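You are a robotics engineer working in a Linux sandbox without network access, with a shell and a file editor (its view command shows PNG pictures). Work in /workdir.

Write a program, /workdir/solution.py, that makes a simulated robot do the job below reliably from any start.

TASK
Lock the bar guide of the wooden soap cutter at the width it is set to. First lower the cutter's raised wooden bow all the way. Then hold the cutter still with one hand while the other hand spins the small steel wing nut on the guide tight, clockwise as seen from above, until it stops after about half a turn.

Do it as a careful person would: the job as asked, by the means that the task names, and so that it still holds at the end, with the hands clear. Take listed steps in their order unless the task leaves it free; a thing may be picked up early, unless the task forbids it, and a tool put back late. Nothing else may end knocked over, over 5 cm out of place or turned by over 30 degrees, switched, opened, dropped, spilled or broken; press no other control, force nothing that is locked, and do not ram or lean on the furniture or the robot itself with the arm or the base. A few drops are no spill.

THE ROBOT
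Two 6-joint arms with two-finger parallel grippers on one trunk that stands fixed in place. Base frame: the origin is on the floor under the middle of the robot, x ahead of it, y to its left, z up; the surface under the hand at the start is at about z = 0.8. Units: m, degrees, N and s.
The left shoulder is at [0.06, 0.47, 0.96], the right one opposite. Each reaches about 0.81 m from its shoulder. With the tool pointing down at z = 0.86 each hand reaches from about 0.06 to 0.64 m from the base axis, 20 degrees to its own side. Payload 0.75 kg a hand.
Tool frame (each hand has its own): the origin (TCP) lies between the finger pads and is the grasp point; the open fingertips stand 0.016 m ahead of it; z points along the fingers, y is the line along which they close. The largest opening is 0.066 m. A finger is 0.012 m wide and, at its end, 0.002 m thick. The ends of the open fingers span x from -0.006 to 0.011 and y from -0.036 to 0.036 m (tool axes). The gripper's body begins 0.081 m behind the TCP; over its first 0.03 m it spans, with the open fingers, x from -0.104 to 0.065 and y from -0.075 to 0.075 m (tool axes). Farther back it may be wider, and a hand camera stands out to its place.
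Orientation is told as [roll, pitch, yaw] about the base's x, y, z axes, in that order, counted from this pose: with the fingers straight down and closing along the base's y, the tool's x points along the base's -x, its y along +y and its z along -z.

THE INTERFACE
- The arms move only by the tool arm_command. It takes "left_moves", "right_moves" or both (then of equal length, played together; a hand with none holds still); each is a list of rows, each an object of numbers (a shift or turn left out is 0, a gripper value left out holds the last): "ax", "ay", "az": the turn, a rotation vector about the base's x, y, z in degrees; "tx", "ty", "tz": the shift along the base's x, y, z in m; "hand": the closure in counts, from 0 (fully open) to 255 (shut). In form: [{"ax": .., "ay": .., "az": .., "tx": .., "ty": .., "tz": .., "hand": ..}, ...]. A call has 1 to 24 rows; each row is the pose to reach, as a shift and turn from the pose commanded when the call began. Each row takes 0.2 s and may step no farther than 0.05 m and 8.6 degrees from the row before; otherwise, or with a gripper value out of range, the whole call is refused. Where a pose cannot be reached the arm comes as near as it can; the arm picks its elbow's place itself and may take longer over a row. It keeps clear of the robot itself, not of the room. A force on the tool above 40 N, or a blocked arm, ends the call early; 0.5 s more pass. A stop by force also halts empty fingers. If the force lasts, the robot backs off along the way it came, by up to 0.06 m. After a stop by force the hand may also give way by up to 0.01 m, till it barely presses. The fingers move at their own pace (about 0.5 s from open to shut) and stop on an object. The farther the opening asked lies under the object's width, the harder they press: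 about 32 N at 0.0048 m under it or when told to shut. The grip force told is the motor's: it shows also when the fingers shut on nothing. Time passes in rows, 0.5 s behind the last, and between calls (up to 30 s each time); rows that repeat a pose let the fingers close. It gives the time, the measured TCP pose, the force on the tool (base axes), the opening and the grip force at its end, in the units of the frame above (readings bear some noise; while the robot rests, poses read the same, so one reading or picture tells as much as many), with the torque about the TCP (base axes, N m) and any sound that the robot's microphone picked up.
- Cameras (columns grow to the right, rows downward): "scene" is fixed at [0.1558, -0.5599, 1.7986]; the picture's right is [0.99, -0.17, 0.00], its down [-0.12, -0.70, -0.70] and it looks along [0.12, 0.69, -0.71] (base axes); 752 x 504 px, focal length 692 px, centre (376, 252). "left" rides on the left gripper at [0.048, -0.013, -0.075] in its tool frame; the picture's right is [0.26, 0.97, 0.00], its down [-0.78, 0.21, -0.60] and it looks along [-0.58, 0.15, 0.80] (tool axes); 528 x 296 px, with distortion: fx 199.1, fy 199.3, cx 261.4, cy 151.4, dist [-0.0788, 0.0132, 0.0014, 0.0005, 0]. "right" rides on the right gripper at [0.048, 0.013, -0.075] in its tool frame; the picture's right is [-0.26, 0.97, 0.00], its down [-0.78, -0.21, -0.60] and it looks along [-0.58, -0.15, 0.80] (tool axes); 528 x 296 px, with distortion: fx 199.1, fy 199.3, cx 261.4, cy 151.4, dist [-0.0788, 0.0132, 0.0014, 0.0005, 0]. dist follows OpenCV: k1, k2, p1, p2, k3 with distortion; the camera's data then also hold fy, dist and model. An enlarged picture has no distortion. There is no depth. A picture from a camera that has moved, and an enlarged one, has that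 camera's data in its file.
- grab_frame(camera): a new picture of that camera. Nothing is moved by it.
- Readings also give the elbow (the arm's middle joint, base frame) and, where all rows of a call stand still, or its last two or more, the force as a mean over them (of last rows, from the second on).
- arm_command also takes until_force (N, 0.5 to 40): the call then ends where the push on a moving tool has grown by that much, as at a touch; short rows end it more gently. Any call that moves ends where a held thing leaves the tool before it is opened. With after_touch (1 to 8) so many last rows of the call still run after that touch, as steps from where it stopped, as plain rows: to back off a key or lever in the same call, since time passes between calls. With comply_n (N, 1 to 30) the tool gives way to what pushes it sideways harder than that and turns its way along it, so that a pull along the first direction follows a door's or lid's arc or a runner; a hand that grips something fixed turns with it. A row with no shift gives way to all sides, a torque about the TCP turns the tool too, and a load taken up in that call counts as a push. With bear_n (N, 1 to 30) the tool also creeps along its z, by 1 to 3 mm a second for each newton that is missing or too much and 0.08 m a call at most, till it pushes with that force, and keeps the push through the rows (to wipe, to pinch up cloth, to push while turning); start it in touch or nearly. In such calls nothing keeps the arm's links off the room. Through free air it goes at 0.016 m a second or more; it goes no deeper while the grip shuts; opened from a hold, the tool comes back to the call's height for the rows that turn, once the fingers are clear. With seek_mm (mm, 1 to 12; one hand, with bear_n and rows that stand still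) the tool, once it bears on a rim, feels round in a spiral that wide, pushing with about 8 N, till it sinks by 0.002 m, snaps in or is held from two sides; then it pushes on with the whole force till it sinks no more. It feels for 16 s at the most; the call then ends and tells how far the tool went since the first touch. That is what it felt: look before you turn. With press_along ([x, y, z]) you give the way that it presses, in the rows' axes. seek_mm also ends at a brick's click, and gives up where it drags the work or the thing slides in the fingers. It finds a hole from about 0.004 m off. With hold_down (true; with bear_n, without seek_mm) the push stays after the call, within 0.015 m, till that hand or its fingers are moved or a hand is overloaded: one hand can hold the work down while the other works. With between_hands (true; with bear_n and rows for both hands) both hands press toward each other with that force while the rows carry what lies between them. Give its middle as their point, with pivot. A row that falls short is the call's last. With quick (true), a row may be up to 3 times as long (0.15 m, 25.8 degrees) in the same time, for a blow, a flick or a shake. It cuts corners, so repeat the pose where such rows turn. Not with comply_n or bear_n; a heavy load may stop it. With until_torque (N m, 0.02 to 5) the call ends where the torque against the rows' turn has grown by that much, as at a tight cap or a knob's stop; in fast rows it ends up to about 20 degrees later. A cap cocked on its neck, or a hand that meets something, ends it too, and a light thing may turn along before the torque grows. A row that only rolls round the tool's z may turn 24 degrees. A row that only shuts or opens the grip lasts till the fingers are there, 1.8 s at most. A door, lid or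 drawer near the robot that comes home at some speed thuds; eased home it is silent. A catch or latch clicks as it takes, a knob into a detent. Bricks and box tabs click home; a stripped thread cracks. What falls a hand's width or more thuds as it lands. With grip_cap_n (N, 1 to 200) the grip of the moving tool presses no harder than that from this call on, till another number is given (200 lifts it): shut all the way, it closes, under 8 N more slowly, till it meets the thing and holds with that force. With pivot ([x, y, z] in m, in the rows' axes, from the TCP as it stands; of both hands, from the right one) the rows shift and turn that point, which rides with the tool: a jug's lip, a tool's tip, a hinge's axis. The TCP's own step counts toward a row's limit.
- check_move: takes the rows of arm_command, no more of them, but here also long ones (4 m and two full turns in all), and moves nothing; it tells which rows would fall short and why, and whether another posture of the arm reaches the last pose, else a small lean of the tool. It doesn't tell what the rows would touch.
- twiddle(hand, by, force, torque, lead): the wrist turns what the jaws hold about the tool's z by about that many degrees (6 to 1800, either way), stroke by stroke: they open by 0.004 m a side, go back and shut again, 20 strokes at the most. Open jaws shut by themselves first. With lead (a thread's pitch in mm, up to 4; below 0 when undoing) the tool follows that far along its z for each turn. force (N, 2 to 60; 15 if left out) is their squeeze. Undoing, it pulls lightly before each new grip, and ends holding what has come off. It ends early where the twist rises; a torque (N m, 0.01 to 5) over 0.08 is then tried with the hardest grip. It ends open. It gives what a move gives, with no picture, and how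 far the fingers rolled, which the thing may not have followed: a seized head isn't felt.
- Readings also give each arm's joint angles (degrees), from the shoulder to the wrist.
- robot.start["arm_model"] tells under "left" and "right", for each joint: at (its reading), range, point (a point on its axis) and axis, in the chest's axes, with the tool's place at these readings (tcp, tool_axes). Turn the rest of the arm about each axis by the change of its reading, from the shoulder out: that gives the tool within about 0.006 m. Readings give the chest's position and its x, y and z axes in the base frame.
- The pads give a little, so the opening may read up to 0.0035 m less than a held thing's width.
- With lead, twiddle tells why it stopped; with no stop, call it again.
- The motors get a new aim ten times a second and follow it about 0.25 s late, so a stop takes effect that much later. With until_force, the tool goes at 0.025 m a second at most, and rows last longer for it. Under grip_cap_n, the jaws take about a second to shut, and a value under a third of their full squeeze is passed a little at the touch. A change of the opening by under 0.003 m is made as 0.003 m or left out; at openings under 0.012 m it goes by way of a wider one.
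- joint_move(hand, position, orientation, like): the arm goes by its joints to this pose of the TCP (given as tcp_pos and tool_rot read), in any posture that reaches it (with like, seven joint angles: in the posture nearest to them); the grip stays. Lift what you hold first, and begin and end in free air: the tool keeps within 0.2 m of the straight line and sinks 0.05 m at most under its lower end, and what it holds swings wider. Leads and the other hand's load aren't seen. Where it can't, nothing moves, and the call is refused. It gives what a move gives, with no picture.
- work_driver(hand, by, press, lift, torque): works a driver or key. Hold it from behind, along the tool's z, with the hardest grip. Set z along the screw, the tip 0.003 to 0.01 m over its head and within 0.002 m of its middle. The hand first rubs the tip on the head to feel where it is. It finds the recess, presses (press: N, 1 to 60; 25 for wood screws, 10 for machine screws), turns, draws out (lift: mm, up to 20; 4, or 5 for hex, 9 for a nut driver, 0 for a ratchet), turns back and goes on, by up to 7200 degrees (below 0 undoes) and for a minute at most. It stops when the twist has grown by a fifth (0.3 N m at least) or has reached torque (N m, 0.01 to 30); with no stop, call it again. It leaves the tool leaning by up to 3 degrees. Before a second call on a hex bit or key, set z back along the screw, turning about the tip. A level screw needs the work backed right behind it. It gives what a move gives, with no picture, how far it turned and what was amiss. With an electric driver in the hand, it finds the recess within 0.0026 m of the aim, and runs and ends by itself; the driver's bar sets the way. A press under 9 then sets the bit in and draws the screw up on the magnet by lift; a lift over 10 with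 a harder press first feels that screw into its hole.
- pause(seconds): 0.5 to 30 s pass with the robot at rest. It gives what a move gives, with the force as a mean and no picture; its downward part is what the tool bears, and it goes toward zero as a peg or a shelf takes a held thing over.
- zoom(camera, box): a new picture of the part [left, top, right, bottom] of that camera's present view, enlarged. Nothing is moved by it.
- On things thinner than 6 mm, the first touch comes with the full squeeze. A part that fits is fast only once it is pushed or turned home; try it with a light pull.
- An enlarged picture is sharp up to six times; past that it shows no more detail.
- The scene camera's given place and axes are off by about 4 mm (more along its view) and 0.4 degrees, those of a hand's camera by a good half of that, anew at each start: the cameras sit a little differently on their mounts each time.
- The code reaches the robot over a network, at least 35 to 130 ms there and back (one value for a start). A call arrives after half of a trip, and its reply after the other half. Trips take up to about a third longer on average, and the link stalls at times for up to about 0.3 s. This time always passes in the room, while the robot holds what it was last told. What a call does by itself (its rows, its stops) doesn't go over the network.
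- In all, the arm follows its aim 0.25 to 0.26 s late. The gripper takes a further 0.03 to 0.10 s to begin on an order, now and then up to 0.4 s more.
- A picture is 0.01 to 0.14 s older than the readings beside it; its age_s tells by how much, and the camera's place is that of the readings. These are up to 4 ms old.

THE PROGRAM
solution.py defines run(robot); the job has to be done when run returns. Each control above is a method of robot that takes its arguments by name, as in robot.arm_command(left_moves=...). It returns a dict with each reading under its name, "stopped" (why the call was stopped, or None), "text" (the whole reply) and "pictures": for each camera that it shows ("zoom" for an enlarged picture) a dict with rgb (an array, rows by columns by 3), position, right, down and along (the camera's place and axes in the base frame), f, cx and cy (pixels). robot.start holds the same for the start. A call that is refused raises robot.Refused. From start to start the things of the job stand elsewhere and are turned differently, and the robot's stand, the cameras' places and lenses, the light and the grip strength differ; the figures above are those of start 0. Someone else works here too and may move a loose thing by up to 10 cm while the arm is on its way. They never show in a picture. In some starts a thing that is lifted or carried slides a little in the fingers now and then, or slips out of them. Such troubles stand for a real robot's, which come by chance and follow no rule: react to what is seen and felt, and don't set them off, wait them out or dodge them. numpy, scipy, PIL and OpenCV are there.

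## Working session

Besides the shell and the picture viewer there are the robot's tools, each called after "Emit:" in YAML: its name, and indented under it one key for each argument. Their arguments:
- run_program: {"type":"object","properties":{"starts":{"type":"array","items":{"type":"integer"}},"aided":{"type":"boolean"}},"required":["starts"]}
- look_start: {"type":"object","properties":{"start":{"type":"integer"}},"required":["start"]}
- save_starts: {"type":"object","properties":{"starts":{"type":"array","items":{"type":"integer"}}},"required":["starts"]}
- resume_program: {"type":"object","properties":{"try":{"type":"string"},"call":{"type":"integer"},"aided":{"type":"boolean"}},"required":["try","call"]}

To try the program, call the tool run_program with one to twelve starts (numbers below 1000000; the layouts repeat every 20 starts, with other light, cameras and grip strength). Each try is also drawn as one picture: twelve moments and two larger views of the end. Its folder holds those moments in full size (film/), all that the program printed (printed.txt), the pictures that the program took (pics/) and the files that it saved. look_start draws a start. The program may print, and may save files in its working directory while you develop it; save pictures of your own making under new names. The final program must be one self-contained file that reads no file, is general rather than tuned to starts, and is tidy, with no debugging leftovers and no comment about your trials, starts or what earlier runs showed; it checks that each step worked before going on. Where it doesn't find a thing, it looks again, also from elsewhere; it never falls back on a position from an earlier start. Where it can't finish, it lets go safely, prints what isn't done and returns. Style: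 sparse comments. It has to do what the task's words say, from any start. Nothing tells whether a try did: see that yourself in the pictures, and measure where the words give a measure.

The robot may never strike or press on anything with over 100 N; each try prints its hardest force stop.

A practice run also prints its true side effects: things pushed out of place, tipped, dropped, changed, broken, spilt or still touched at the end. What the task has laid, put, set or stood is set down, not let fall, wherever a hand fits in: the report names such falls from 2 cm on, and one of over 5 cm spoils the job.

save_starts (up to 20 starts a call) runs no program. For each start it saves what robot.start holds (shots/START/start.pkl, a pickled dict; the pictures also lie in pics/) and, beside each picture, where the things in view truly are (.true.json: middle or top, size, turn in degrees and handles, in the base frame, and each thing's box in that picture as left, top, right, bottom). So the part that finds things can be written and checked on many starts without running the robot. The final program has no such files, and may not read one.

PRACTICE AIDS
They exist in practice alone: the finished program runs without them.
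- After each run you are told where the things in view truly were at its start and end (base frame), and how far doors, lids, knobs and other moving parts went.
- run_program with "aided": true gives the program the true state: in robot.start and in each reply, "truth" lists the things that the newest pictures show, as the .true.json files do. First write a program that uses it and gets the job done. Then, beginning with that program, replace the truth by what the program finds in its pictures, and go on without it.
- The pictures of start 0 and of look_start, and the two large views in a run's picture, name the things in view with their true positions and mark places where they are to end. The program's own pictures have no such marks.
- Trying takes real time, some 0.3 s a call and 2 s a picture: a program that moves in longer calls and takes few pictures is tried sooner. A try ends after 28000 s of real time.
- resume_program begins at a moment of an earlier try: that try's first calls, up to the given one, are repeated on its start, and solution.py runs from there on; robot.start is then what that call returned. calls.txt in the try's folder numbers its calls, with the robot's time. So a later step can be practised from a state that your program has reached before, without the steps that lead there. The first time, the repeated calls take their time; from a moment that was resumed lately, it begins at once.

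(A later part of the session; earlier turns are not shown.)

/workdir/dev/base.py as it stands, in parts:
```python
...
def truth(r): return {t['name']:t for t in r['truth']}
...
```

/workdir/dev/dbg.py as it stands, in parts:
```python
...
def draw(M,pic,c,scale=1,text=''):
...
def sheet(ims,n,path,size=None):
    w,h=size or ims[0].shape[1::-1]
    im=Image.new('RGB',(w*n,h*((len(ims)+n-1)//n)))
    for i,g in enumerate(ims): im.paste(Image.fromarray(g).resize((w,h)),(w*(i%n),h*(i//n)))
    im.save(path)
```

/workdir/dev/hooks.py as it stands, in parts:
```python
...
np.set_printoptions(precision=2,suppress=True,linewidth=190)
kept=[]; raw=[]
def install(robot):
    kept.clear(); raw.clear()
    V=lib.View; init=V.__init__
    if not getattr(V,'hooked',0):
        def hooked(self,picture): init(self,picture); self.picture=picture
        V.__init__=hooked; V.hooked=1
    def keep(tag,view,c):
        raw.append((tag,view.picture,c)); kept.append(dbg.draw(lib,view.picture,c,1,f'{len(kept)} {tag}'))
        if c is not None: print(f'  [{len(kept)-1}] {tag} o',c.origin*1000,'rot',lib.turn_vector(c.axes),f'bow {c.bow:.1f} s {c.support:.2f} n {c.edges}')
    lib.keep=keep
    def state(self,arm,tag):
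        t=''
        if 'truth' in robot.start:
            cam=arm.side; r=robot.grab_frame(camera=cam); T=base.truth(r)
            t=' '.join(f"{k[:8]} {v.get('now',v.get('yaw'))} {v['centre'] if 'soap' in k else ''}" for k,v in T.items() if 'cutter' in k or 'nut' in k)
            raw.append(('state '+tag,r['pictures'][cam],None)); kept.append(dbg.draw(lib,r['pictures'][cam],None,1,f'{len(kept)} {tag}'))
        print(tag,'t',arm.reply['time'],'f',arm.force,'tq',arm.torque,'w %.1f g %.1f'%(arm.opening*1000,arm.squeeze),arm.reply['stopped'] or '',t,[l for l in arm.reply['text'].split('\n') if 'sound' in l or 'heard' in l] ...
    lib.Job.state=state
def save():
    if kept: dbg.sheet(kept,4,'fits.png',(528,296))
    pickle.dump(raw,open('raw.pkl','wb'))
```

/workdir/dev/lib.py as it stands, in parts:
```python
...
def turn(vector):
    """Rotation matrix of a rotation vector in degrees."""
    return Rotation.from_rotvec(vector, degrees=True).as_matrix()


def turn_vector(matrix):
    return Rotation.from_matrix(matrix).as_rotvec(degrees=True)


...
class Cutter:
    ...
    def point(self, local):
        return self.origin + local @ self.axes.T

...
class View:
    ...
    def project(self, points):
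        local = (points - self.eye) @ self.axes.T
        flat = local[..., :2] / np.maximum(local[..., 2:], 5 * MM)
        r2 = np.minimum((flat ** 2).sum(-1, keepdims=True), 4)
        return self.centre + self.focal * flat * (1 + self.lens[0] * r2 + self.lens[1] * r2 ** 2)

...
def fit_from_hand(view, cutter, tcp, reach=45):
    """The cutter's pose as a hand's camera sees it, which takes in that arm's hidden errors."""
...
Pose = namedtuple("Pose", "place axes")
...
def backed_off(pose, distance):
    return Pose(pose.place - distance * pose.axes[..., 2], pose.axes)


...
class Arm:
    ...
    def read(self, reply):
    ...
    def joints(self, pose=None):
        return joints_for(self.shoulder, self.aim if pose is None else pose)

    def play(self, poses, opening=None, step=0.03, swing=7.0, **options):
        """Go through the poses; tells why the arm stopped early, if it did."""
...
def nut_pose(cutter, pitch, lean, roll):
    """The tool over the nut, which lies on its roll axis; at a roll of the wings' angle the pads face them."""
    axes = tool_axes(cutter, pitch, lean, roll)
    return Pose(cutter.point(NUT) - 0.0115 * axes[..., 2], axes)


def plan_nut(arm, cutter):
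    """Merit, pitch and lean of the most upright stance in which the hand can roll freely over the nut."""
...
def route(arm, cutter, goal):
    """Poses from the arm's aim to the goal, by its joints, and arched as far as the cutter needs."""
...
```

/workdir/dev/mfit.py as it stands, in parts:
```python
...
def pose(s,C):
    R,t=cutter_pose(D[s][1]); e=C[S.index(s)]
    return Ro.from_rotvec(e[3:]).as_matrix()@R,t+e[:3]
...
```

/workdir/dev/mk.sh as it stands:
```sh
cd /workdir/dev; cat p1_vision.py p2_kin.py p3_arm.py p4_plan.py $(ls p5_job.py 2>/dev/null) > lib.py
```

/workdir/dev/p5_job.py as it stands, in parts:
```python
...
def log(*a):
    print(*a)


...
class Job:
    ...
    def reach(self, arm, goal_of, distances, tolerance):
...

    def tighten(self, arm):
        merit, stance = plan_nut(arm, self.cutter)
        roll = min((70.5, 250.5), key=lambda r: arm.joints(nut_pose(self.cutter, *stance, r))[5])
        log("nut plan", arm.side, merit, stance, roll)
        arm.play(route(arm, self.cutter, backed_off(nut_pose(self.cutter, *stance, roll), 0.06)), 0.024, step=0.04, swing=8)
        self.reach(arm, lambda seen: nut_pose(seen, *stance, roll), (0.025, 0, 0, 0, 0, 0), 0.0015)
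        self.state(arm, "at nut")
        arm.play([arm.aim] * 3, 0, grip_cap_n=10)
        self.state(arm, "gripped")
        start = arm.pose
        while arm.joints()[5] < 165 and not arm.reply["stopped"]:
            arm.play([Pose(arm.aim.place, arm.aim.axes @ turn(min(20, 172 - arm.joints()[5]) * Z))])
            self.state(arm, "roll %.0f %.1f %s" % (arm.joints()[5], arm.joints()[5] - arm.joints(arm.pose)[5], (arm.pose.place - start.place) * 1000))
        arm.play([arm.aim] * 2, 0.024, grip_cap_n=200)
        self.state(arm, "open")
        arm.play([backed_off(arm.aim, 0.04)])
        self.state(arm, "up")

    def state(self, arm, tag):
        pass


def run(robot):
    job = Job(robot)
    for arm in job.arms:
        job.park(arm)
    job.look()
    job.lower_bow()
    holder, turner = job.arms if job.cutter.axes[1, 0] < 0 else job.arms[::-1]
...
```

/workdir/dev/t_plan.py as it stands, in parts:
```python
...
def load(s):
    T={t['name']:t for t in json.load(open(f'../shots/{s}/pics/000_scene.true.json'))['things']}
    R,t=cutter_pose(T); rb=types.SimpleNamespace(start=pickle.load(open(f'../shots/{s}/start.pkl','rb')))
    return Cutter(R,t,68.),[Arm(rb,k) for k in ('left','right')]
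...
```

```bash
cd /workdir; head -38 runs/010_start7/printed.txt | cut -c1-220
```

```text
  [0] scene o [390.3  -35.7  800.68] rot [ -0.1   -0.29 -85.86] bow 67.8 s 0.73 n 373
bow plan left 52.94834811451415 [ -0.04  10.   -60.   150.  ] [ -0.06   0.   -30.   150.  ]
  [1] scene o [390.32 -35.72 800.71] rot [ -0.14  -0.26 -85.83] bow 67.8 s 0.72 n 356
  [2] left o [386.21 -22.34 784.92] rot [  2.66   0.4  -86.64] bow 68.5 s 0.76 n 223
anchor shift [-7.06  2.3  -6.4 ]
press [-0.94  3.46  5.95] [  8.2 -10.5   6.4]
  [3] scene o [390.5  -35.95 801.22] rot [ -0.16  -0.3  -85.84] bow -0.1 s 0.66 n 330
  [4] scene o [390.54 -36.   801.42] rot [ -0.11  -0.37 -85.86] bow -0.1 s 0.69 n 345
hold plan left 30.200000000000003 [ -0.1   0.  -10.    0. ]
  [5] left o [378.65 -23.47 788.52] rot [  2.57   0.82 -87.23] bow 0.3 s 0.87 n 245
reach 0.035 [  5.16  -6.62 -32.55] [ 1.4   2.03 -1.8 ] [1.9 0.3 6.4]
  [6] left o [376.87 -24.46 789.45] rot [  2.5    0.64 -87.39] bow 0.5 s 0.88 n 243
reach 0 [  4.34   1.38 -29.  ] [ 0.52 -0.1   0.6 ] [-0.7  0.2  2.2]
  [7] left o [375.28 -25.44 789.88] rot [  2.03   0.7  -87.49] bow 0.4 s 0.77 n 181
reach 0 [ 0.57 -0.86  0.81] [-0.19 -0.58 -0.47] [ 5.1 -2.3  1.5]
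at fence t 56.7 f [ 5.1 -2.3  1.5] tq [ 0.06  0.21 -0.06] w 66.0 g 0.1  cutter b -0.0  wooden s -86.0 [0.365, 0.127, 0.858] wing nut 180.0  
holding t 60.2 f [ 0.9 -0.5  0.2] tq [ 0.14 -0.08 -0.05] w 15.8 g 21.3  cutter b -0.0  wooden s -85.0 [0.365, 0.127, 0.858] wing nut 180.0  
nut plan right 19.6 [0. 8.] 250.5
  [10] right o [380.12 -25.38 799.36] rot [ -1.19   2.58 -86.  ] bow -0.0 s 0.73 n 149
reach 0.025 [-18.34  -3.41 -31.67] [-1.43  2.38  0.22] [-14.4 -16.7  -1.9]
  [11] right o [381.76 -28.52 800.71] rot [ -0.5    2.83 -85.9 ] bow -0.0 s 0.73 n 123
reach 0 [  3.59   1.67 -18.79] [ 0.04  0.57 -0.11] [ -8.6 -10.4  -1.4]
  [12] right o [382.59 -28.14 799.78] rot [ -0.26   2.73 -86.34] bow -0.1 s 0.78 n 119
reach 0 [-1.33  1.54  2.46] [ 0.52  0.15 -0.63] [ -8.9 -11.3  -1.8]
  [13] right o [382.5  -28.36 800.07] rot [ -0.28   2.68 -86.35] bow -0.0 s 0.72 n 116
reach 0 [-0.75  0.    2.13] [ 0.05  0.25 -0.04] [ -8.7 -11.9  -3.4]
  [14] right o [382.45 -28.19 800.17] rot [ -0.15   2.58 -86.34] bow 0.0 s 0.71 n 118
reach 0 [ 0.91 -1.05 -0.55] [ 0.25 -0.18  0.1 ] [-4.5 -5.3 -2.7]
at nut t 81.1 f [-4.5 -5.3 -2.7] tq [ 0.24 -0.14 -0.03] w 24.5 g 0.0  cutter b -0.0  wooden s -85.0 [0.365, 0.127, 0.858] wing nut 180.0  
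gripped t 83.6 f [2.5 0.7 1.1] tq [-0.16  0.28  0.05] w 10.2 g 13.5  cutter b -0.0  wooden s -85.0 [0.365, 0.128, 0.858] wing nut 180.0  
roll -96 0.6 [0.4 0.3 0. ] t 84.9 f [4.6 3.7 2.4] tq [-0.33  0.34  0.09] w 10.2 g 14.1  cutter b -0.0  wooden s -85.0 [0.365, 0.128, 0.858] wing nut 168.9  
roll -76 0.3 [0.6 0.6 0.2] t 86.2 f [ -8.1 -11.3   0. ] tq [ 0.17 -0.02 -0.01] w 10.0 g 13.1  cutter b -0.0  wooden s -85.0 [0.365, 0.128, 0.858] wing nut 151.5  
roll -56 0.6 [0.9 0.9 0.4] t 87.5 f [-10.7 -12.7   0.5] tq [ 0.32 -0.14 -0.05] w 9.8 g 12.3  cutter b -0.0  wooden s -85.0 [0.365, 0.128, 0.858] wing nut 133.8  
roll -36 0.4 [1.5 1.  0.6] t 88.8 f [ 1.  -0.8  0.2] tq [-0.05  0.12  0.05] w 9.8 g 11.8  cutter b -0.0  wooden s -85.0 [0.365, 0.128, 0.858] wing nut 115.2  
roll -16 0.7 [2.  0.9 0.6] t 90.1 f [4.9 4.4 1.5] tq [-0.35  0.07  0.14] w 9.8 g 12.8  cutter b -0.0  wooden s -85.0 [0.365, 0.128, 0.858] wing nut 104.3  
roll 4 0.5 [2.4 0.4 0.7] t 91.7 f [ 1.8 -1.1 -0.4] tq [-0.07 -0.19  0.08] w 10.1 g 13.1  cutter b -0.0  wooden s -85.0 [0.365, 0.128, 0.858] wing nut 84.0  
roll 24 0.6 [2.3 0.  0.7] t 93.0 f [ 0.2 -2.  -0.2] tq [-0.05 -0.17  0.09] w 10.2 g 13.9  cutter b -0.0  wooden s -85.0 [0.365, 0.127, 0.858] wing nut 63.8  
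roll 44 0.5 [ 2.5 -0.3  0.6] t 94.3 f [-1.7 -5.5 -0.1] tq [ 0.09 -0.46  0.07] w 10.2 g 14.0  cutter b -0.0  wooden s -85.0 [0.365, 0.127, 0.858] wing nut 43.4  
```

View /workdir/runs/010_start7/fits.png

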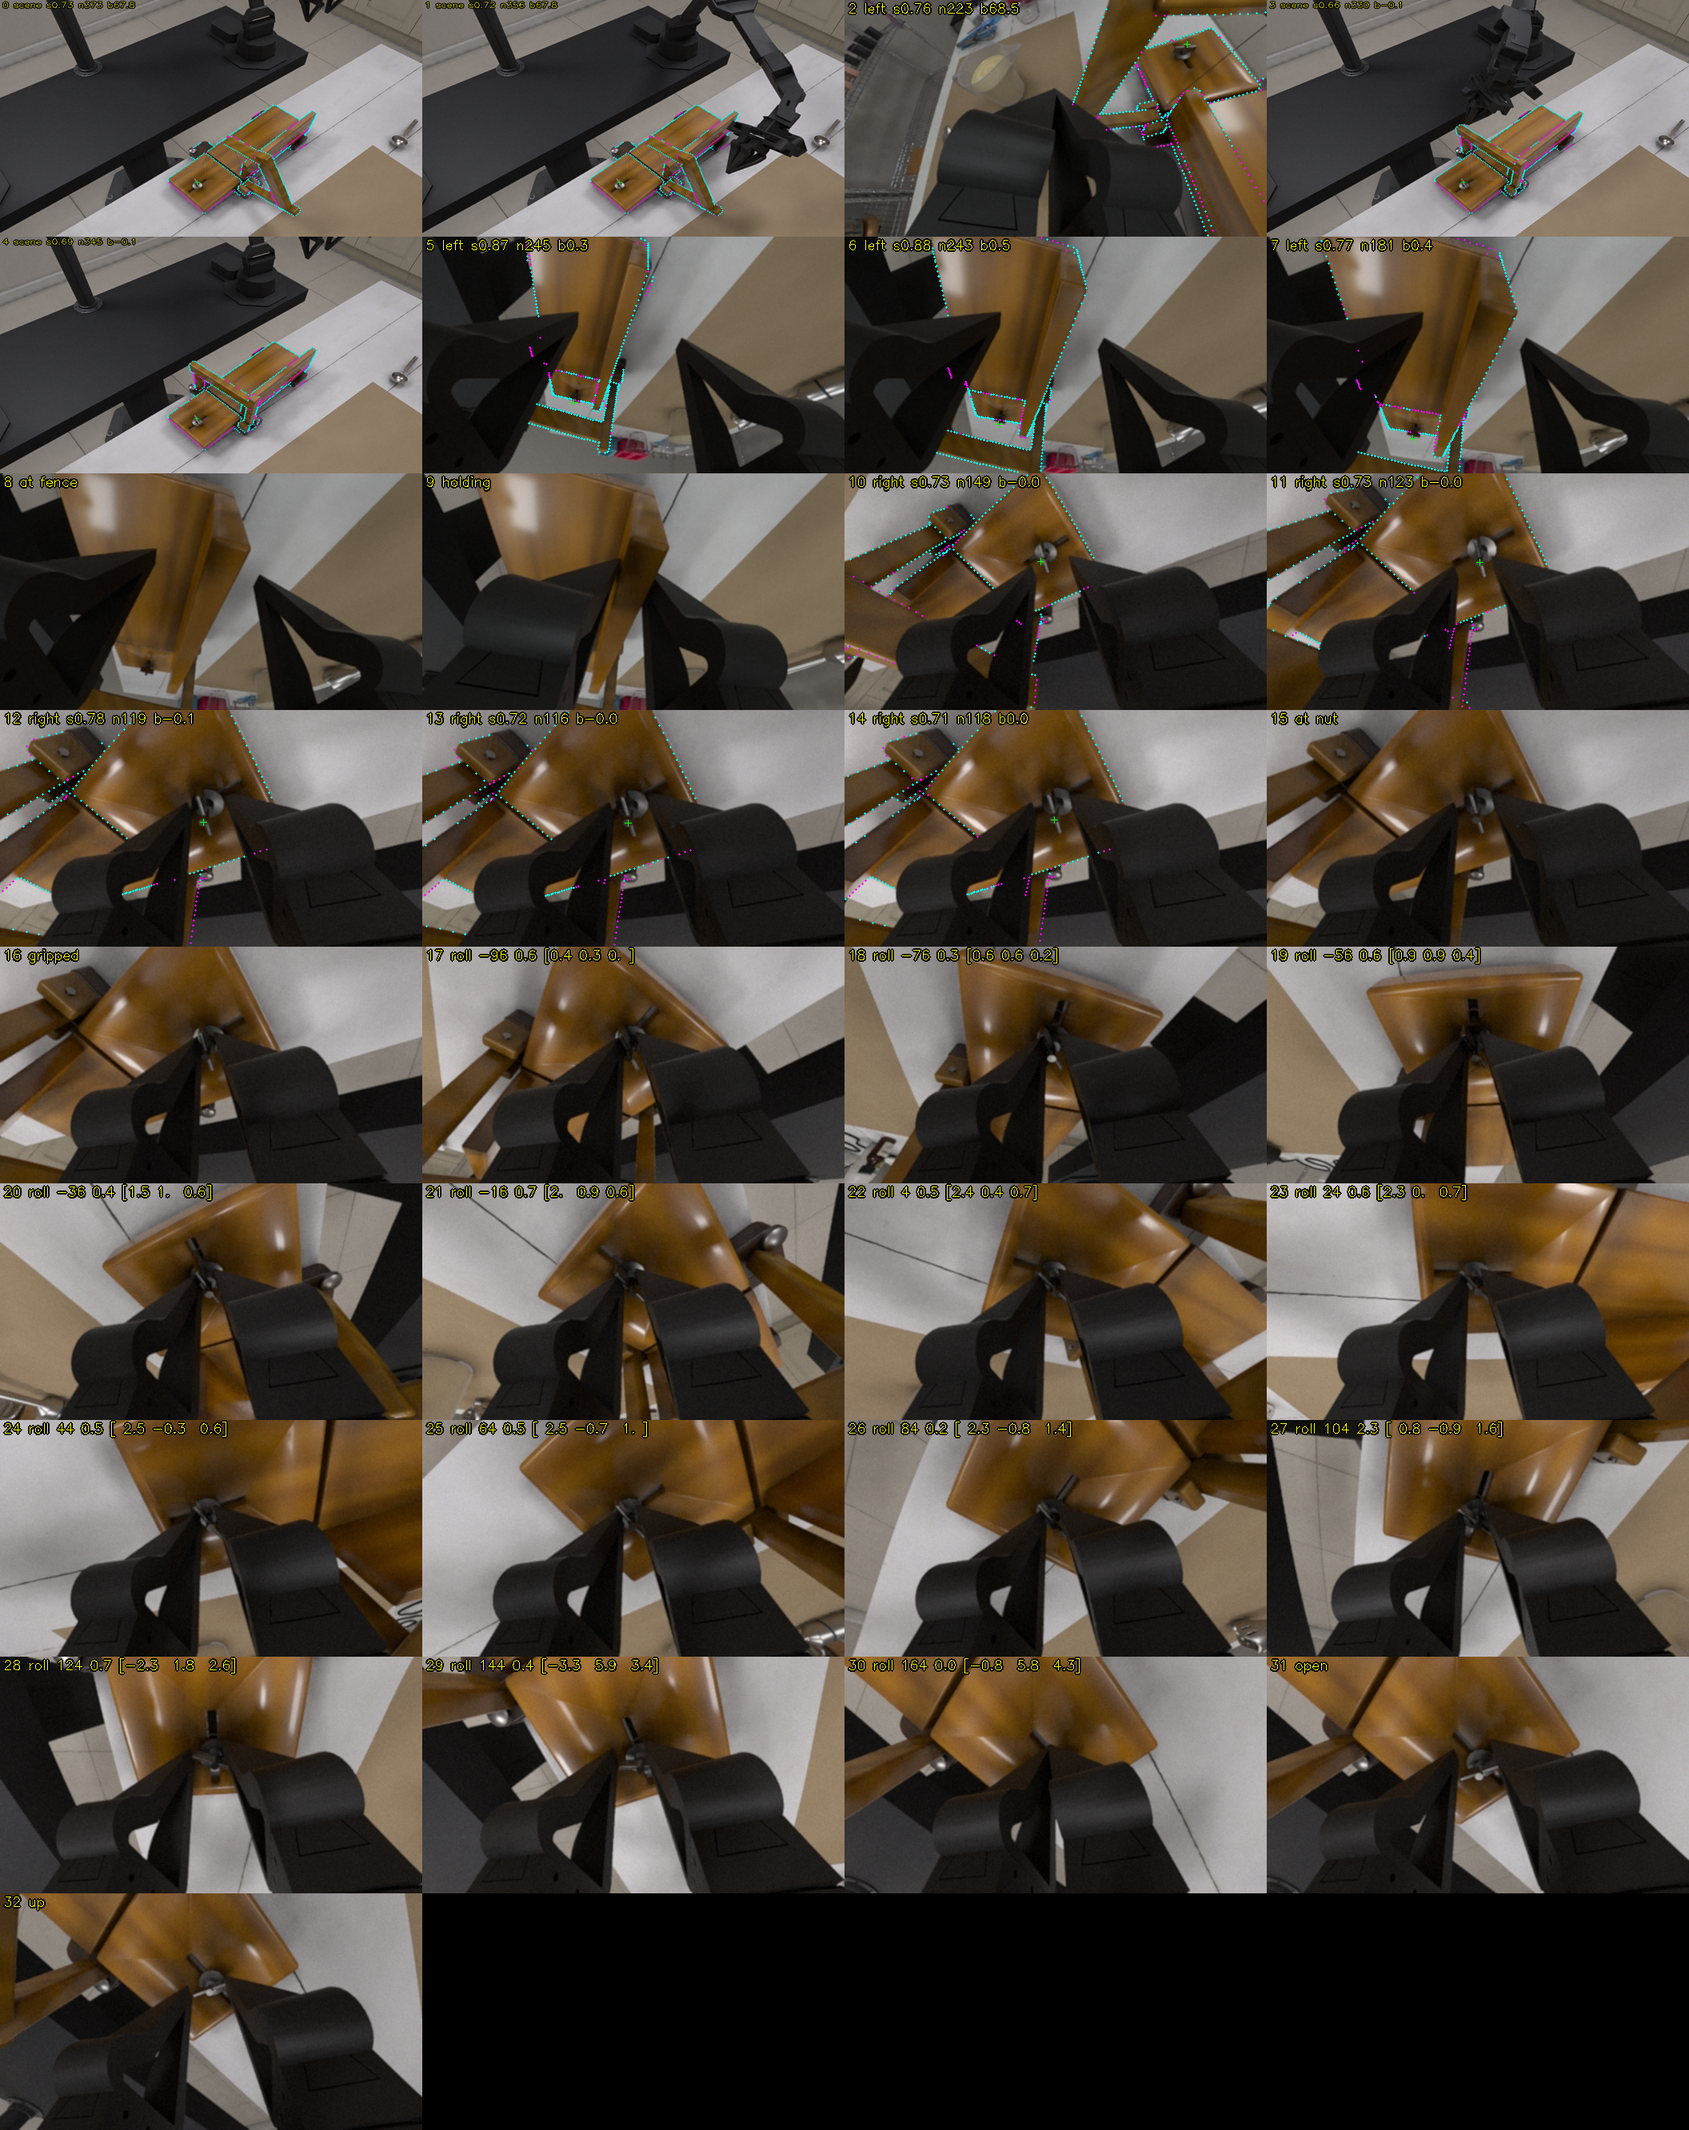

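```bash
cd /workdir/dev; python - <<'E'
s=open('p5_job.py').read()
a=s.index('    def tighten'); b=s.index('    def state')
new='''    def tighten(self, arm):
        merit, stance = plan_nut(arm, self.cutter)
        wing = 70.5
        for stroke in range(5):
            roll = min((wing, wing + 180), key=lambda r: arm.joints(nut_pose(self.cutter, *stance, r))[5] + 999 * (arm.joints(nut_pose(self.cutter, *stance, r))[5] < -170))
            log("nut plan", arm.side, merit, stance, roll)
            hover = backed_off(nut_pose(self.cutter, *stance, roll), 0.06 if stroke == 0 else 0.035)
            arm.play(route(arm, self.cutter, hover), 0.024, step=0.04, swing=8)
            seen = self.reach(arm, lambda seen: nut_pose(seen, *stance, roll), (0.025,), 0.0015)
            self.closeup(arm, seen)
            self.reach(arm, lambda seen: nut_pose(seen, *stance, roll), (0, 0, 0, 0, 0), 0.0015)
            arm.play([arm.aim] * 3, 0, grip_cap_n=10)
            self.state(arm, "gripped")
            start = arm.pose
            stop = arm.play([Pose(arm.aim.place, arm.aim.axes @ turn(75 * Z))], swing=6, until_torque=0.2)
            rolled = turn_vector(start.axes.T @ arm.pose.axes)[2]
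            self.state(arm, "rolled %.0f %s" % (rolled, (arm.pose.place - start.place) * 1000))
            arm.play([arm.aim] * 2, 0.024)
            arm.play([backed_off(arm.aim, 0.03)])
            self.closeup(arm, seen)
            wing -= rolled - 22
            if stop:
                break

    def closeup(self, arm, seen):
        pass

'''
s=s[:a]+new+s[b:]
open('p5_job.py','w').write(s)
s=open('hooks.py').read()
s=s.replace("    lib.Job.state=state\n","""    lib.Job.state=state
    def closeup(self,arm,seen):
        r=robot.grab_frame(camera=arm.side); v=lib.View(r['pictures'][arm.side]); c=lib.fit_from_hand(v,seen,arm.pose.place)
        u=v.project(c.point(lib.NUT)); z=robot.zoom(camera=arm.side,box=[int(u[0]-66),int(u[1]-37),int(u[0]+66),int(u[1]+37)])['pictures']['zoom']
        now=base.truth(r)['wing nut']['now']; print('closeup',now)
        nuts.append((r['pictures'][arm.side],z,c,now,arm.pose,arm.opening)); kept.append(dbg.draw(lib,z,c,1,f'{len(kept)} zoom {now}'))
    lib.Job.closeup=closeup
""").replace("kept=[]; raw=[]","kept=[]; raw=[]; nuts=[]").replace("raw.clear()","raw.clear(); nuts.clear()").replace("    pickle.dump(raw,","    pickle.dump(nuts,open('nuts.pkl','wb'))\n    pickle.dump(raw,")
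open('hooks.py','w').write(s)
E
sh mk.sh
```

```text
(no output)
```

Emit:
run_program:
  starts: [6,2,13,4]
  aided: true

```text
start 6: the program ran to its end; ended at 169 s after 107 calls; force stops 0; side effects: soap cutter is still touched; picture: runs/011_start6/film.png
truly, at the start (base frame, m): cutter bow middle [0.5, 0.19, 0.948], turned to 68.0 degrees (shut 0.0, open 68.0); wooden soap cutter middle [0.371, 0.268, 0.858], turned -92.0 degrees; wing nut middle [0.374, 0.109, 0.854], turned to 180.0 degrees (shut 0.0, open 360.0); silicone loaf mould middle [0.598, -0.513, 0.835], turned -89.0 degrees
truly, at the end (base frame, m): cutter bow middle [0.375, 0.196, 0.919], turned to -0.0 degrees (shut 0.0, open 68.0); wooden soap cutter middle [0.372, 0.269, 0.858], turned -91.0 degrees; wing nut middle [0.378, 0.11, 0.854], turned to 46.4 degrees (shut 0.0, open 360.0); steel measuring tablespoon middle [0.592, 0.589, 0.804], turned -82.0 degrees; lavender oil bottle cap middle [0.7, 0.535, 0.88], turned -80.0 degrees; lavender oil bottle middle [0.7, 0.535, 0.842], turned -80.0 degrees; alcohol spray bottle middle [0.76, 0.65, 0.912], turned -90.0 degrees; plastic funnel jug middle [0.741, -0.033, 0.86], turned 2.0 degrees; alcohol spray bottle trigger middle [0.76, 0.681, 0.98], turned to -0.0 degrees (shut 0.0, open 20.0); kraft paper sheet middle [0.786, 0.106, 0.8], its own corners [[0.561, 0.484, 0.8], [0.551, -0.266, 0.8], [1.011, -0.273, 0.8], [1.021, 0.477, 0.8]], 100% lying open
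truly, parts that move: cutter bow turns from 0 (shut) to 68 (open) degrees: 68 at the start, 0 to 68 on the way, -0 at the end; wing nut turns from 0 (shut) to 360 (open) degrees: 180 at the start, 45.1 to 181.7 on the way, 46.4 at the end; mixing disc turns from 0 (shut) to 360 (open) degrees: 0 at the start, 0 to 0 on the way, 0 at the end; alcohol spray bottle trigger turns from 0 (shut) to 20 (open) degrees: -0 at the start, -0 to -0 on the way, -0 at the end
]
closeup 109.3
  [23] right o [377.16 112.57 798.77] rot [  0.03   3.28 -93.99] bow 0.2 s 0.81 n 162
reach 0 [ -9.92   8.27 -16.67] [-0.13  0.49 -0.56] [-2.2 -4.1 -2.1]
  [24] right o [377.15 112.27 798.39] rot [ -0.08   3.45 -93.95] bow 0.3 s 0.86 n 148
reach 0 [ 1.23  0.94 -4.82] [-0.35 -0.51  0.24] [-5.3 -9.9  0.3]
  [25] right o [377.45 112.22 798.3 ] rot [ -0.04   3.39 -93.98] bow 0.4 s 0.87 n 154
reach 0 [ 2.39  2.37 -2.61] [-0.1  -0.42 -0.36] [-2.3 -0.2  2.6]
  [26] right o [377.37 112.35 798.5 ] rot [  0.03   3.34 -94.02] bow 0.3 s 0.86 n 156
reach 0 [-0.15  0.68 -2.16] [0.41 0.13 0.06] [ -8.7 -11.8   1.9]
  [27] right o [377.86 112.34 798.16] rot [ -0.01   3.34 -93.94] bow 0.3 s 0.87 n 155
reach 0 [-0.06  0.92 -2.39] [-0.2  -0.18  0.08] [-7.2 -9.8  5.8]
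gripped t 128.2 f [-12.3 -16.9   3.7] tq [ 0.26 -0.14  0.02] w 12.6 g 9.1  cutter b -0.0  wooden s -91.0 [0.373, 0.27, 0.858] wing nut 105.0  
rolled 75 [ 3.2 -1.5 -0.6] t 132.2 f [ -7.1 -10.    3.1] tq [ 0.21 -0.17  0.05] w 10.6 g 12.9  cutter b -0.0  wooden s -91.0 [0.373, 0.27, 0.858] wing nut 74.1  
closeup 75.7
nut plan right -4.321423345334125 [15. 28.] 145.52447500269628
  [31] right o [378.16 111.39 798.98] rot [ -0.18   3.07 -94.11] bow 0.0 s 0.82 n 151
reach 0.025 [-3.37  5.2  14.9 ] [-1.04  3.9  -1.7 ] [ -6.5 -12.2  -4. ]
closeup 75.7
  [33] right o [378.14 111.58 799.63] rot [ -0.21   2.98 -93.99] bow 0.6 s 0.79 n 170
reach 0 [-12.23   7.06  -8.51] [ 0.47  0.74 -0.22] [ 2.9  5.4 -5.5]
  [34] right o [377.54 111.83 799.04] rot [ -0.02   3.26 -93.73] bow 0.0 s 0.73 n 170
reach 0 [  2.28  -0.39 -18.89] [-0.75 -1.2  -0.14] [ -7.3 -13.3  -0.5]
  [35] right o [378.3  111.68 799.17] rot [ -0.15   3.21 -94.04] bow 0.1 s 0.76 n 143
reach 0 [ 0.6   1.26 -0.72] [-0.04 -0.15  0.03] [-11.9 -18.1  -2.2]
  [36] right o [378.41 111.54 799.06] rot [ -0.11   3.27 -93.93] bow 0.2 s 0.70 n 133
reach 0 [1.62 0.41 0.77] [-0.11 -0.04 -0.32] [ 9.7 19.7  4.9]
  [37] right o [378.77 111.5  799.19] rot [ -0.09   3.21 -93.99] bow 0.4 s 0.76 n 138
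reach 0 [-1.65  0.3   3.09] [ 0.22  0.22 -0.1 ] [4.1 8.9 1.9]
gripped t 163.1 f [-2.9 -4.6  2.7] tq [ 0.21 -0.13 -0.02] w 17.6 g 5.1  cutter b -0.0  wooden s -91.0 [0.373, 0.269, 0.858] wing nut 76.2  
rolled 41 [1.2 0.4 2.7] t 165.7 f [ 7.9 13.9  3.8] tq [-0.66  0.18 -0.01] w 12.2 g 10.5 stopped in row 8 (right hand): the held thing left the tool; the commanded pose is now the measured one cutter b -0.0  wooden s -91.0 [0.373, 0.269, 0.858] wing nut 45.1  
closeup 46.4

start 2: the program ran to its end; ended at 170 s after 114 calls; force stops 0; side effects: soap cutter is still touched; picture: runs/011_start2/film.png
truly, at the start (base frame, m): cutter bow middle [0.387, 0.005, 0.948], turned to 68.0 degrees (shut 0.0, open 68.0); wooden soap cutter middle [0.517, -0.07, 0.858], turned 89.0 degrees; wing nut middle [0.511, 0.089, 0.854], turned to 180.0 degrees (shut 0.0, open 360.0)
truly, at the end (base frame, m): cutter bow middle [0.52, 0.0, 0.919], turned to -0.0 degrees (shut 0.0, open 68.0); wooden soap cutter middle [0.521, -0.073, 0.858], turned 87.0 degrees; wing nut middle [0.52, 0.085, 0.854], turned to 0.0 degrees (shut 0.0, open 360.0); kraft paper sheet middle [0.886, 0.006, 0.8], its own corners [[0.661, 0.384, 0.8], [0.651, -0.366, 0.8], [1.111, -0.373, 0.8], [1.121, 0.377, 0.8]], 100% lying open; plastic funnel jug middle [0.841, -0.133, 0.86], turned 2.0 degrees; glass measuring cup middle [0.807, -0.43, 0.839], turned -15.0 degrees; steel measuring tablespoon middle [0.692, 0.489, 0.804], turned -82.0 degrees
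truly, parts that move: cutter bow turns from 0 (shut) to 68 (open) degrees: 68 at the start, 0 to 68 on the way, -0 at the end; wing nut turns from 0 (shut) to 360 (open) degrees: 180 at the start, -0 to 180 on the way, 0 at the end
 f [ 9.8 -8.8  6.3] tq [0.35 0.53 0.11] w 10.2 g 10.1  cutter b 0.5  wooden s 89.0 [0.517, -0.071, 0.858] wing nut 56.6  
closeup 56.6
nut plan left 10.263577409242718 [-12.  14.] -34.690478234800366
  [26] left o [512.31  85.02 799.95] rot [-0.1  -0.7  92.91] bow 2.2 s 0.79 n 72
reach 0.025 [ 1.1   2.07 -2.61] [-1.02 -0.    4.01] [-18.2  14.6  -2.8]
closeup 56.6
  [28] left o [512.35  84.46 800.52] rot [-0.06 -0.68 92.79] bow 1.9 s 0.85 n 57
reach 0 [ -8.    -4.65 -12.66] [-0.78  0.3  -0.31] [ 4.3 -4.5  1.1]
  [29] left o [511.32  83.17 800.52] rot [-0.13 -0.47 92.8 ] bow 1.7 s 0.91 n 59
reach 0 [-1.24  0.49 -4.47] [ 0.4  -0.07 -0.1 ] [-4.1  3.2  0.4]
  [30] left o [511.43  83.25 800.4 ] rot [-0.13 -0.75 92.81] bow 0.9 s 0.84 n 56
reach 0 [-0.07  0.84 -3.29] [-0.   -0.21  0.03] [-15.   12.4  -1.6]
  [31] left o [511.13  83.38 800.45] rot [-0.07 -0.77 92.72] bow 0.3 s 0.93 n 53
reach 0 [-0.39 -0.25  3.56] [-0.04  0.16 -0.04] [-3.8  3.4 -0.6]
  [32] left o [511.52  83.32 800.41] rot [ 0.01 -0.96 92.74] bow -0.2 s 0.92 n 55
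reach 0 [-1.07 -0.42  2.53] [-0.39 -0.05 -0.01] [-2.5  2.1 -0.9]
gripped t 137.1 f [10.6 -9.2  4.9] tq [ 0.45  0.54 -0.06] w 10.5 g 16.1  cutter b -0.0  wooden s 88.0 [0.518, -0.071, 0.858] wing nut 59.9  
rolled 75 [0.4 2.5 0. ] t 143.3 f [ 7.2 -5.6  4. ] tq [0.53 0.37 0.03] w 4.5 g 9.6  cutter b -0.0  wooden s 87.0 [0.521, -0.073, 0.858] wing nut 2.0  
closeup 2.0
nut plan left 10.263577409242718 [-12.  14.] -87.52663565449043
  [36] left o [521.18  83.4  799.  ] rot [-0.07 -0.4  91.21] bow 0.3 s 0.90 n 92
reach 0.025 [-0.43 -7.22 -2.81] [-0.99  0.07  2.2 ] [-19.1  14.3  -1.7]
closeup 2.0
  [38] left o [520.17  82.53 799.55] rot [-0.51 -1.1  91.58] bow 0.2 s 0.94 n 83
reach 0 [ -8.53  -2.35 -18.16] [-1.14  0.02  0.16] [-8.6  6.7 -1.1]
  [39] left o [518.96  81.35 799.96] rot [-0.63 -1.06 91.5 ] bow 0.0 s 0.93 n 69
reach 0 [-1.45  1.38  0.66] [ 0.01  0.18 -0.03] [-4.5  4.  -0.4]
  [40] left o [518.66  81.45 799.98] rot [-0.51 -0.96 91.53] bow -0.0 s 0.91 n 70
reach 0 [ 0.19 -0.63  0.45] [ 0.05  0.16 -0.  ] [-3.   2.5 -0.9]
gripped t 162.6 f [-6.2  6.1  0.9] tq [-0.31 -0.3   0.03] w 10.5 g 16.4  cutter b -0.0  wooden s 87.0 [0.521, -0.073, 0.858] wing nut 2.0  
rolled 62 [-0.9 -2.5  0.2] t 167.5 f [-5.6  4.6 -0.7] tq [-0.23 -0.25  0.23] w 15.6 g 10.1 stopped in row 12 (left hand): the torque grew by the amount asked; the commanded pose is now the measured one cutter b -0.0  wooden s 87.0 [0.521, -0.073, 0.858] wing nut -0.0  
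closeup 0.0

start 13: the program ran to its end; ended at 175 s after 125 calls; force stops 0; side effects: soap cutter is still touched; picture: runs/011_start13/film.png
truly, at the start (base frame, m): cutter bow middle [0.242, 0.215, 0.948], turned to 68.0 degrees (shut 0.0, open 68.0); wooden soap cutter middle [0.358, 0.121, 0.858], turned 80.0 degrees; wing nut middle [0.377, 0.278, 0.854], turned to 180.0 degrees (shut 0.0, open 360.0); steel measuring tablespoon middle [0.542, 0.489, 0.804], turned -82.0 degrees; silicone loaf mould middle [0.548, -0.613, 0.835], turned -89.0 degrees; lavender oil bottle cap middle [0.65, 0.435, 0.88], turned -80.0 degrees
truly, at the end (base frame, m): cutter bow middle [0.366, 0.194, 0.919], turned to -0.0 degrees (shut 0.0, open 68.0); wooden soap cutter middle [0.358, 0.122, 0.858], turned 80.0 degrees; wing nut middle [0.376, 0.279, 0.854], turned to 0.0 degrees (shut 0.0, open 360.0); steel measuring tablespoon middle [0.542, 0.489, 0.804], turned -82.0 degrees; lavender oil bottle cap middle [0.65, 0.435, 0.88], turned -80.0 degrees; lavender oil bottle middle [0.65, 0.435, 0.842], turned -80.0 degrees; plastic funnel jug middle [0.691, -0.133, 0.86], turned 2.0 degrees
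truly, parts that move: cutter bow turns from 0 (shut) to 68 (open) degrees: 68 at the start, -0 to 68 on the way, -0 at the end; wing nut turns from 0 (shut) to 360 (open) degrees: 180 at the start, -0 to 180 on the way, 0 at the end; kitchen scale tare button slides from 0 (shut) to 2 (open) mm: -0 at the start, -0 to -0 on the way, -0 at the end; alcohol spray bottle trigger turns from 0 (shut) to 20 (open) degrees: -0 at the start, -0 to -0 on the way, -0 at the end
8] wing nut 75.4  
closeup 73.8
nut plan left 19.6 [0. 8.] -34.695273802376875
  [29] left o [378.7  271.51 801.55] rot [-2.44  0.49 80.1 ] bow 0.8 s 0.88 n 61
reach 0.025 [ 1.45  6.84 -5.93] [-1.64  1.29  0.23] [-11.7   6.1  -1.4]
closeup 73.8
  [31] left o [378.76 272.54 801.85] rot [-2.82  0.44 80.18] bow 1.3 s 0.86 n 54
reach 0 [ -1.14  -0.75 -16.37] [-1.65  0.67  0.01] [ 1.5 -1.3 -6. ]
  [32] left o [378.61 273.78 802.14] rot [-2.96  0.29 80.24] bow 1.6 s 0.90 n 55
reach 0 [ 0.86  1.35 -5.14] [ 0.62 -0.36  0.2 ] [-5.7  2.7 -3.6]
  [33] left o [378.43 273.87 801.76] rot [-2.82  0.24 80.25] bow 1.4 s 0.88 n 52
reach 0 [-0.33  1.68 -1.84] [ 0.27 -0.03 -0.32] [-5.9  4.1 -0.7]
  [34] left o [378.32 273.71 801.84] rot [-2.84  0.33 80.29] bow 1.5 s 0.87 n 52
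reach 0 [ 0.35 -0.23  0.11] [-0.18 -0.13  0.24] [-3.   1.2  1.8]
gripped t 135.8 f [ 1.1 -0.9  3.5] tq [ 0.23  0.28 -0.14] w 9.7 g 14.1  cutter b -0.0  wooden s 80.0 [0.358, 0.121, 0.858] wing nut 73.8  
rolled 74 [-0.4  0.3 -0.2] t 140.3 f [ 3.1 -0.7  1.6] tq [0.01 0.15 0.13] w 10.1 g 10.0  cutter b -0.0  wooden s 80.0 [0.358, 0.121, 0.858] wing nut 14.2  
closeup 14.2
nut plan left 19.6 [0. 8.] -86.82851184837843
  [38] left o [378.96 270.93 801.32] rot [-3.78  0.13 79.87] bow 0.3 s 0.97 n 72
reach 0.025 [ 1.09  7.68 -5.94] [-2.9   1.6  -0.19] [-12.5   6.6  -2.3]
closeup 14.2
  [40] left o [378.8  272.16 802.1 ] rot [-3.76 -0.21 79.96] bow 0.2 s 0.87 n 62
reach 0 [ -1.62   0.69 -16.66] [-1.44  0.34  0.11] [-0.5 -0.4 -7.4]
  [41] left o [378.68 273.   802.09] rot [-3.69 -0.34 80.01] bow 0.1 s 0.93 n 56
reach 0 [ 1.43 -0.18 -5.07] [ 0.55 -0.19  0.23] [-2.9  0.7 -1.5]
  [42] left o [378.39 273.18 801.88] rot [-3.75 -0.39 80.05] bow 0.1 s 0.93 n 51
reach 0 [-0.78  0.98 -1.09] [ 0.09 -0.21 -0.05] [ 1.2 -0.2  0.6]
  [43] left o [378.26 273.06 801.87] rot [-3.71 -0.32 80.01] bow 0.1 s 0.96 n 53
reach 0 [ 2.29  1.33 -0.58] [ 0.45 -0.07  0.03] [ 0.9 -0.8  3.4]
  [44] left o [378.28 273.36 801.86] rot [-3.73 -0.42 80.08] bow 0.1 s 0.94 n 51
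reach 0 [-1.96 -0.76  1.47] [-0.53  0.02  0.16] [-4.4  1.  -1.7]
gripped t 168.7 f [ 2.4 -0.2  0. ] tq [0.06 0.16 0.04] w 10.3 g 9.3  cutter b -0.0  wooden s 80.0 [0.358, 0.121, 0.858] wing nut 14.2  
rolled 60 [ 0.9 -2.5  0.7] t 173.0 f [ 2.6 -1.8  2.5] tq [0.27 0.25 0.03] w 14.5 g 10.1 stopped in row 12 (left hand): the torque grew by the amount asked; the commanded pose is now the measured one cutter b -0.0  wooden s 80.0 [0.358, 0.122, 0.858] wing nut -0.0  
closeup -0.0

start 4: the program crashed; ended at 6 s after 5 calls; force stops 0; side effects: none; picture: runs/011_start4/film.png
truly, at the start (base frame, m): cutter bow middle [0.582, -0.031, 0.948], turned to 68.0 degrees (shut 0.0, open 68.0); wooden soap cutter middle [0.454, 0.048, 0.858], turned -93.0 degrees; wing nut middle [0.455, -0.111, 0.854], turned to 180.0 degrees (shut 0.0, open 360.0)
truly, at the end (base frame, m): cutter bow middle [0.582, -0.031, 0.948], turned to 68.0 degrees (shut 0.0, open 68.0); wooden soap cutter middle [0.454, 0.048, 0.858], turned -93.0 degrees; wing nut middle [0.455, -0.111, 0.854], turned to 180.0 degrees (shut 0.0, open 360.0)
truly, parts that move: cutter bow turns from 0 (shut) to 68 (open) degrees: 68 at the start, 68 to 68 on the way, 68 at the end; wing nut turns from 0 (shut) to 360 (open) degrees: 180 at the start, 180 to 180 on the way, 180 at the end
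  [0] scene o [ 453.52 -112.88  795.92] rot [ -0.24  -0.55 -92.83] bow 68.2 s 0.77 n 401
bow plan left -inf None None
Traceback (most recent call last):
  File "solution.py", line 5, in run
    try: lib.run(robot)
         ~~~~~~~^^^^^^^
  File "/workdir/dev/lib.py", line 670, in run
    job.lower_bow()
    ~~~~~~~~~~~~~^^
  File "/workdir/dev/lib.py", line 594, in lower_bow
    lookout = backed_off(push_pose(self.cutter, first, self.cutter.bow + RUN_UP), 0.06)
                         ~~~~~~~~~^^^^^^^^^^^^^^^^^^^^^^^^^^^^^^^^^^^^^^^^^^^^^^
  File "/workdir/dev/lib.py", line 442, in push_pose
    along, *angles = np.moveaxis(stance, -1, 0)
                     ~~~~~~~~~~~^^^^^^^^^^^^^^^
numpy.exceptions.AxisError: source: axis -1 is out of bounds for array of dimension 0
```

```bash
cd /workdir/dev; grep -v "^  \[" ../runs/011_start6/printed.txt | cut -c1-230 | head -40; cat > t_nuts.py <<'E'
import pickle,glob,sys,dbg,lib,numpy as np,cv2
ims=[]
for f in sys.argv[1:]:
    for pic,z,c,now,pose,op in pickle.load(open(f'../runs/{f}/nuts.pkl','rb')):
        g=z['rgb'].copy(); v=lib.View(z); a=np.radians(70.5-180+now); d=np.array([np.cos(a),np.sin(a),0])
        for p in ([0,0,.0685],d*.0155+[0,0,.066],-d*.0155+[0,0,.066],[0,0,.049]):
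            u=v.project(c.point(np.array(p))); cv2.drawMarker(g,(int(u[0]),int(u[1])),(0,255,0),0,8)
        cv2.putText(g,f'{f} {now}',(4,16),0,0.55,(255,255,0),1); ims.append(g[:,100:428])
dbg.sheet(ims,6,'/tmp/n.png')
E
python t_nuts.py 011_start6 011_start2 011_start13
```

```text
bow plan left 55.7 [  -0.04    0.    -50.   -150.  ] [  -0.06    0.    -50.   -150.  ]
anchor shift [-2.43  0.4  -4.88]
press [1.04 5.5  6.22] [5.7 0.3 6.7]
hold plan left 30.200000000000003 [ -0.1   0.  -10.    0. ]
reach 0.035 [  7.26  -5.65 -27.16] [-0.54  5.74 -3.04] [ 3.1 -0.2  6.7]
reach 0 [ 14.56   3.17 -35.58] [ 2.48 -1.86 -0.91] [ 2.1 -0.4  3.2]
reach 0 [ 2.51  1.01 -0.44] [ 0.11 -0.15 -0.31] [0.3 1.1 1.7]
reach 0 [0.03 0.44 1.06] [ 0.08 -0.03  0.09] [1.1 0.6 2.1]
at fence t 58.7 f [1.1 0.6 2.1] tq [-0.08  0.41 -0.01] w 66.0 g 0.0  cutter b 1.0  wooden s -92.0 [0.371, 0.268, 0.858] wing nut 180.0  
holding t 62.0 f [-1.7  1.1  0.2] tq [ 0.19 -0.16  0.02] w 15.9 g 17.8  cutter b 0.8  wooden s -92.0 [0.371, 0.268, 0.858] wing nut 180.0  
nut plan right -4.321423345334125 [15. 28.] 250.5
reach 0.025 [-15.58   7.08 -20.92] [-1.37  3.28 -2.06] [-10.2 -17.3  -0.4]
closeup 180.0
reach 0 [ -5.3    8.66 -14.99] [ 0.03 -0.15 -0.76] [-2.6 -4.7  1.9]
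reach 0 [ 1.15  1.34 -3.01] [-0.16  0.09 -0.13] [-6.  -6.6  1.7]
reach 0 [ 1.68  0.93 -2.62] [-0.01 -0.6  -0.05] [-1.5 -0.4  6.2]
reach 0 [ 0.29  0.92 -2.08] [-0.1  -0.03  0.02] [-1.9 -0.4  6.3]
reach 0 [ 0.32  1.1  -1.98] [-0.07 -0.27  0.25] [-2.1  0.   7.6]
gripped t 93.4 f [ -9.3 -14.    6.5] tq [ 0.18 -0.17  0.05] w 14.5 g 8.2  cutter b -0.0  wooden s -91.0 [0.371, 0.269, 0.858] wing nut 181.7  
rolled 74 [ 0.2 -2.  -0.5] t 97.2 f [-1.8 -1.7 11.8] tq [-0.61  0.21  0.14] w 10.2 g 12.1  cutter b -0.0  wooden s -91.0 [0.372, 0.27, 0.858] wing nut 114.2  
closeup 109.3
nut plan right -4.321423345334125 [15. 28.] 198.038928204767
reach 0.025 [-3.49  3.83  7.73] [-1.02  3.32 -1.77] [ -9.8 -18.7  -0.9]
closeup 109.3
reach 0 [ -9.92   8.27 -16.67] [-0.13  0.49 -0.56] [-2.2 -4.1 -2.1]
reach 0 [ 1.23  0.94 -4.82] [-0.35 -0.51  0.24] [-5.3 -9.9  0.3]
reach 0 [ 2.39  2.37 -2.61] [-0.1  -0.42 -0.36] [-2.3 -0.2  2.6]
reach 0 [-0.15  0.68 -2.16] [0.41 0.13 0.06] [ -8.7 -11.8   1.9]
reach 0 [-0.06  0.92 -2.39] [-0.2  -0.18  0.08] [-7.2 -9.8  5.8]
gripped t 128.2 f [-12.3 -16.9   3.7] tq [ 0.26 -0.14  0.02] w 12.6 g 9.1  cutter b -0.0  wooden s -91.0 [0.373, 0.27, 0.858] wing nut 105.0  
rolled 75 [ 3.2 -1.5 -0.6] t 132.2 f [ -7.1 -10.    3.1] tq [ 0.21 -0.17  0.05] w 10.6 g 12.9  cutter b -0.0  wooden s -91.0 [0.373, 0.27, 0.858] wing nut 74.1  
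closeup 75.7
nut plan right -4.321423345334125 [15. 28.] 145.52447500269628
reach 0.025 [-3.37  5.2  14.9 ] [-1.04  3.9  -1.7 ] [ -6.5 -12.2  -4. ]
closeup 75.7
reach 0 [-12.23   7.06  -8.51] [ 0.47  0.74 -0.22] [ 2.9  5.4 -5.5]
reach 0 [  2.28  -0.39 -18.89] [-0.75 -1.2  -0.14] [ -7.3 -13.3  -0.5]
reach 0 [ 0.6   1.26 -0.72] [-0.04 -0.15  0.03] [-11.9 -18.1  -2.2]
reach 0 [1.62 0.41 0.77] [-0.11 -0.04 -0.32] [ 9.7 19.7  4.9]
reach 0 [-1.65  0.3   3.09] [ 0.22  0.22 -0.1 ] [4.1 8.9 1.9]
```

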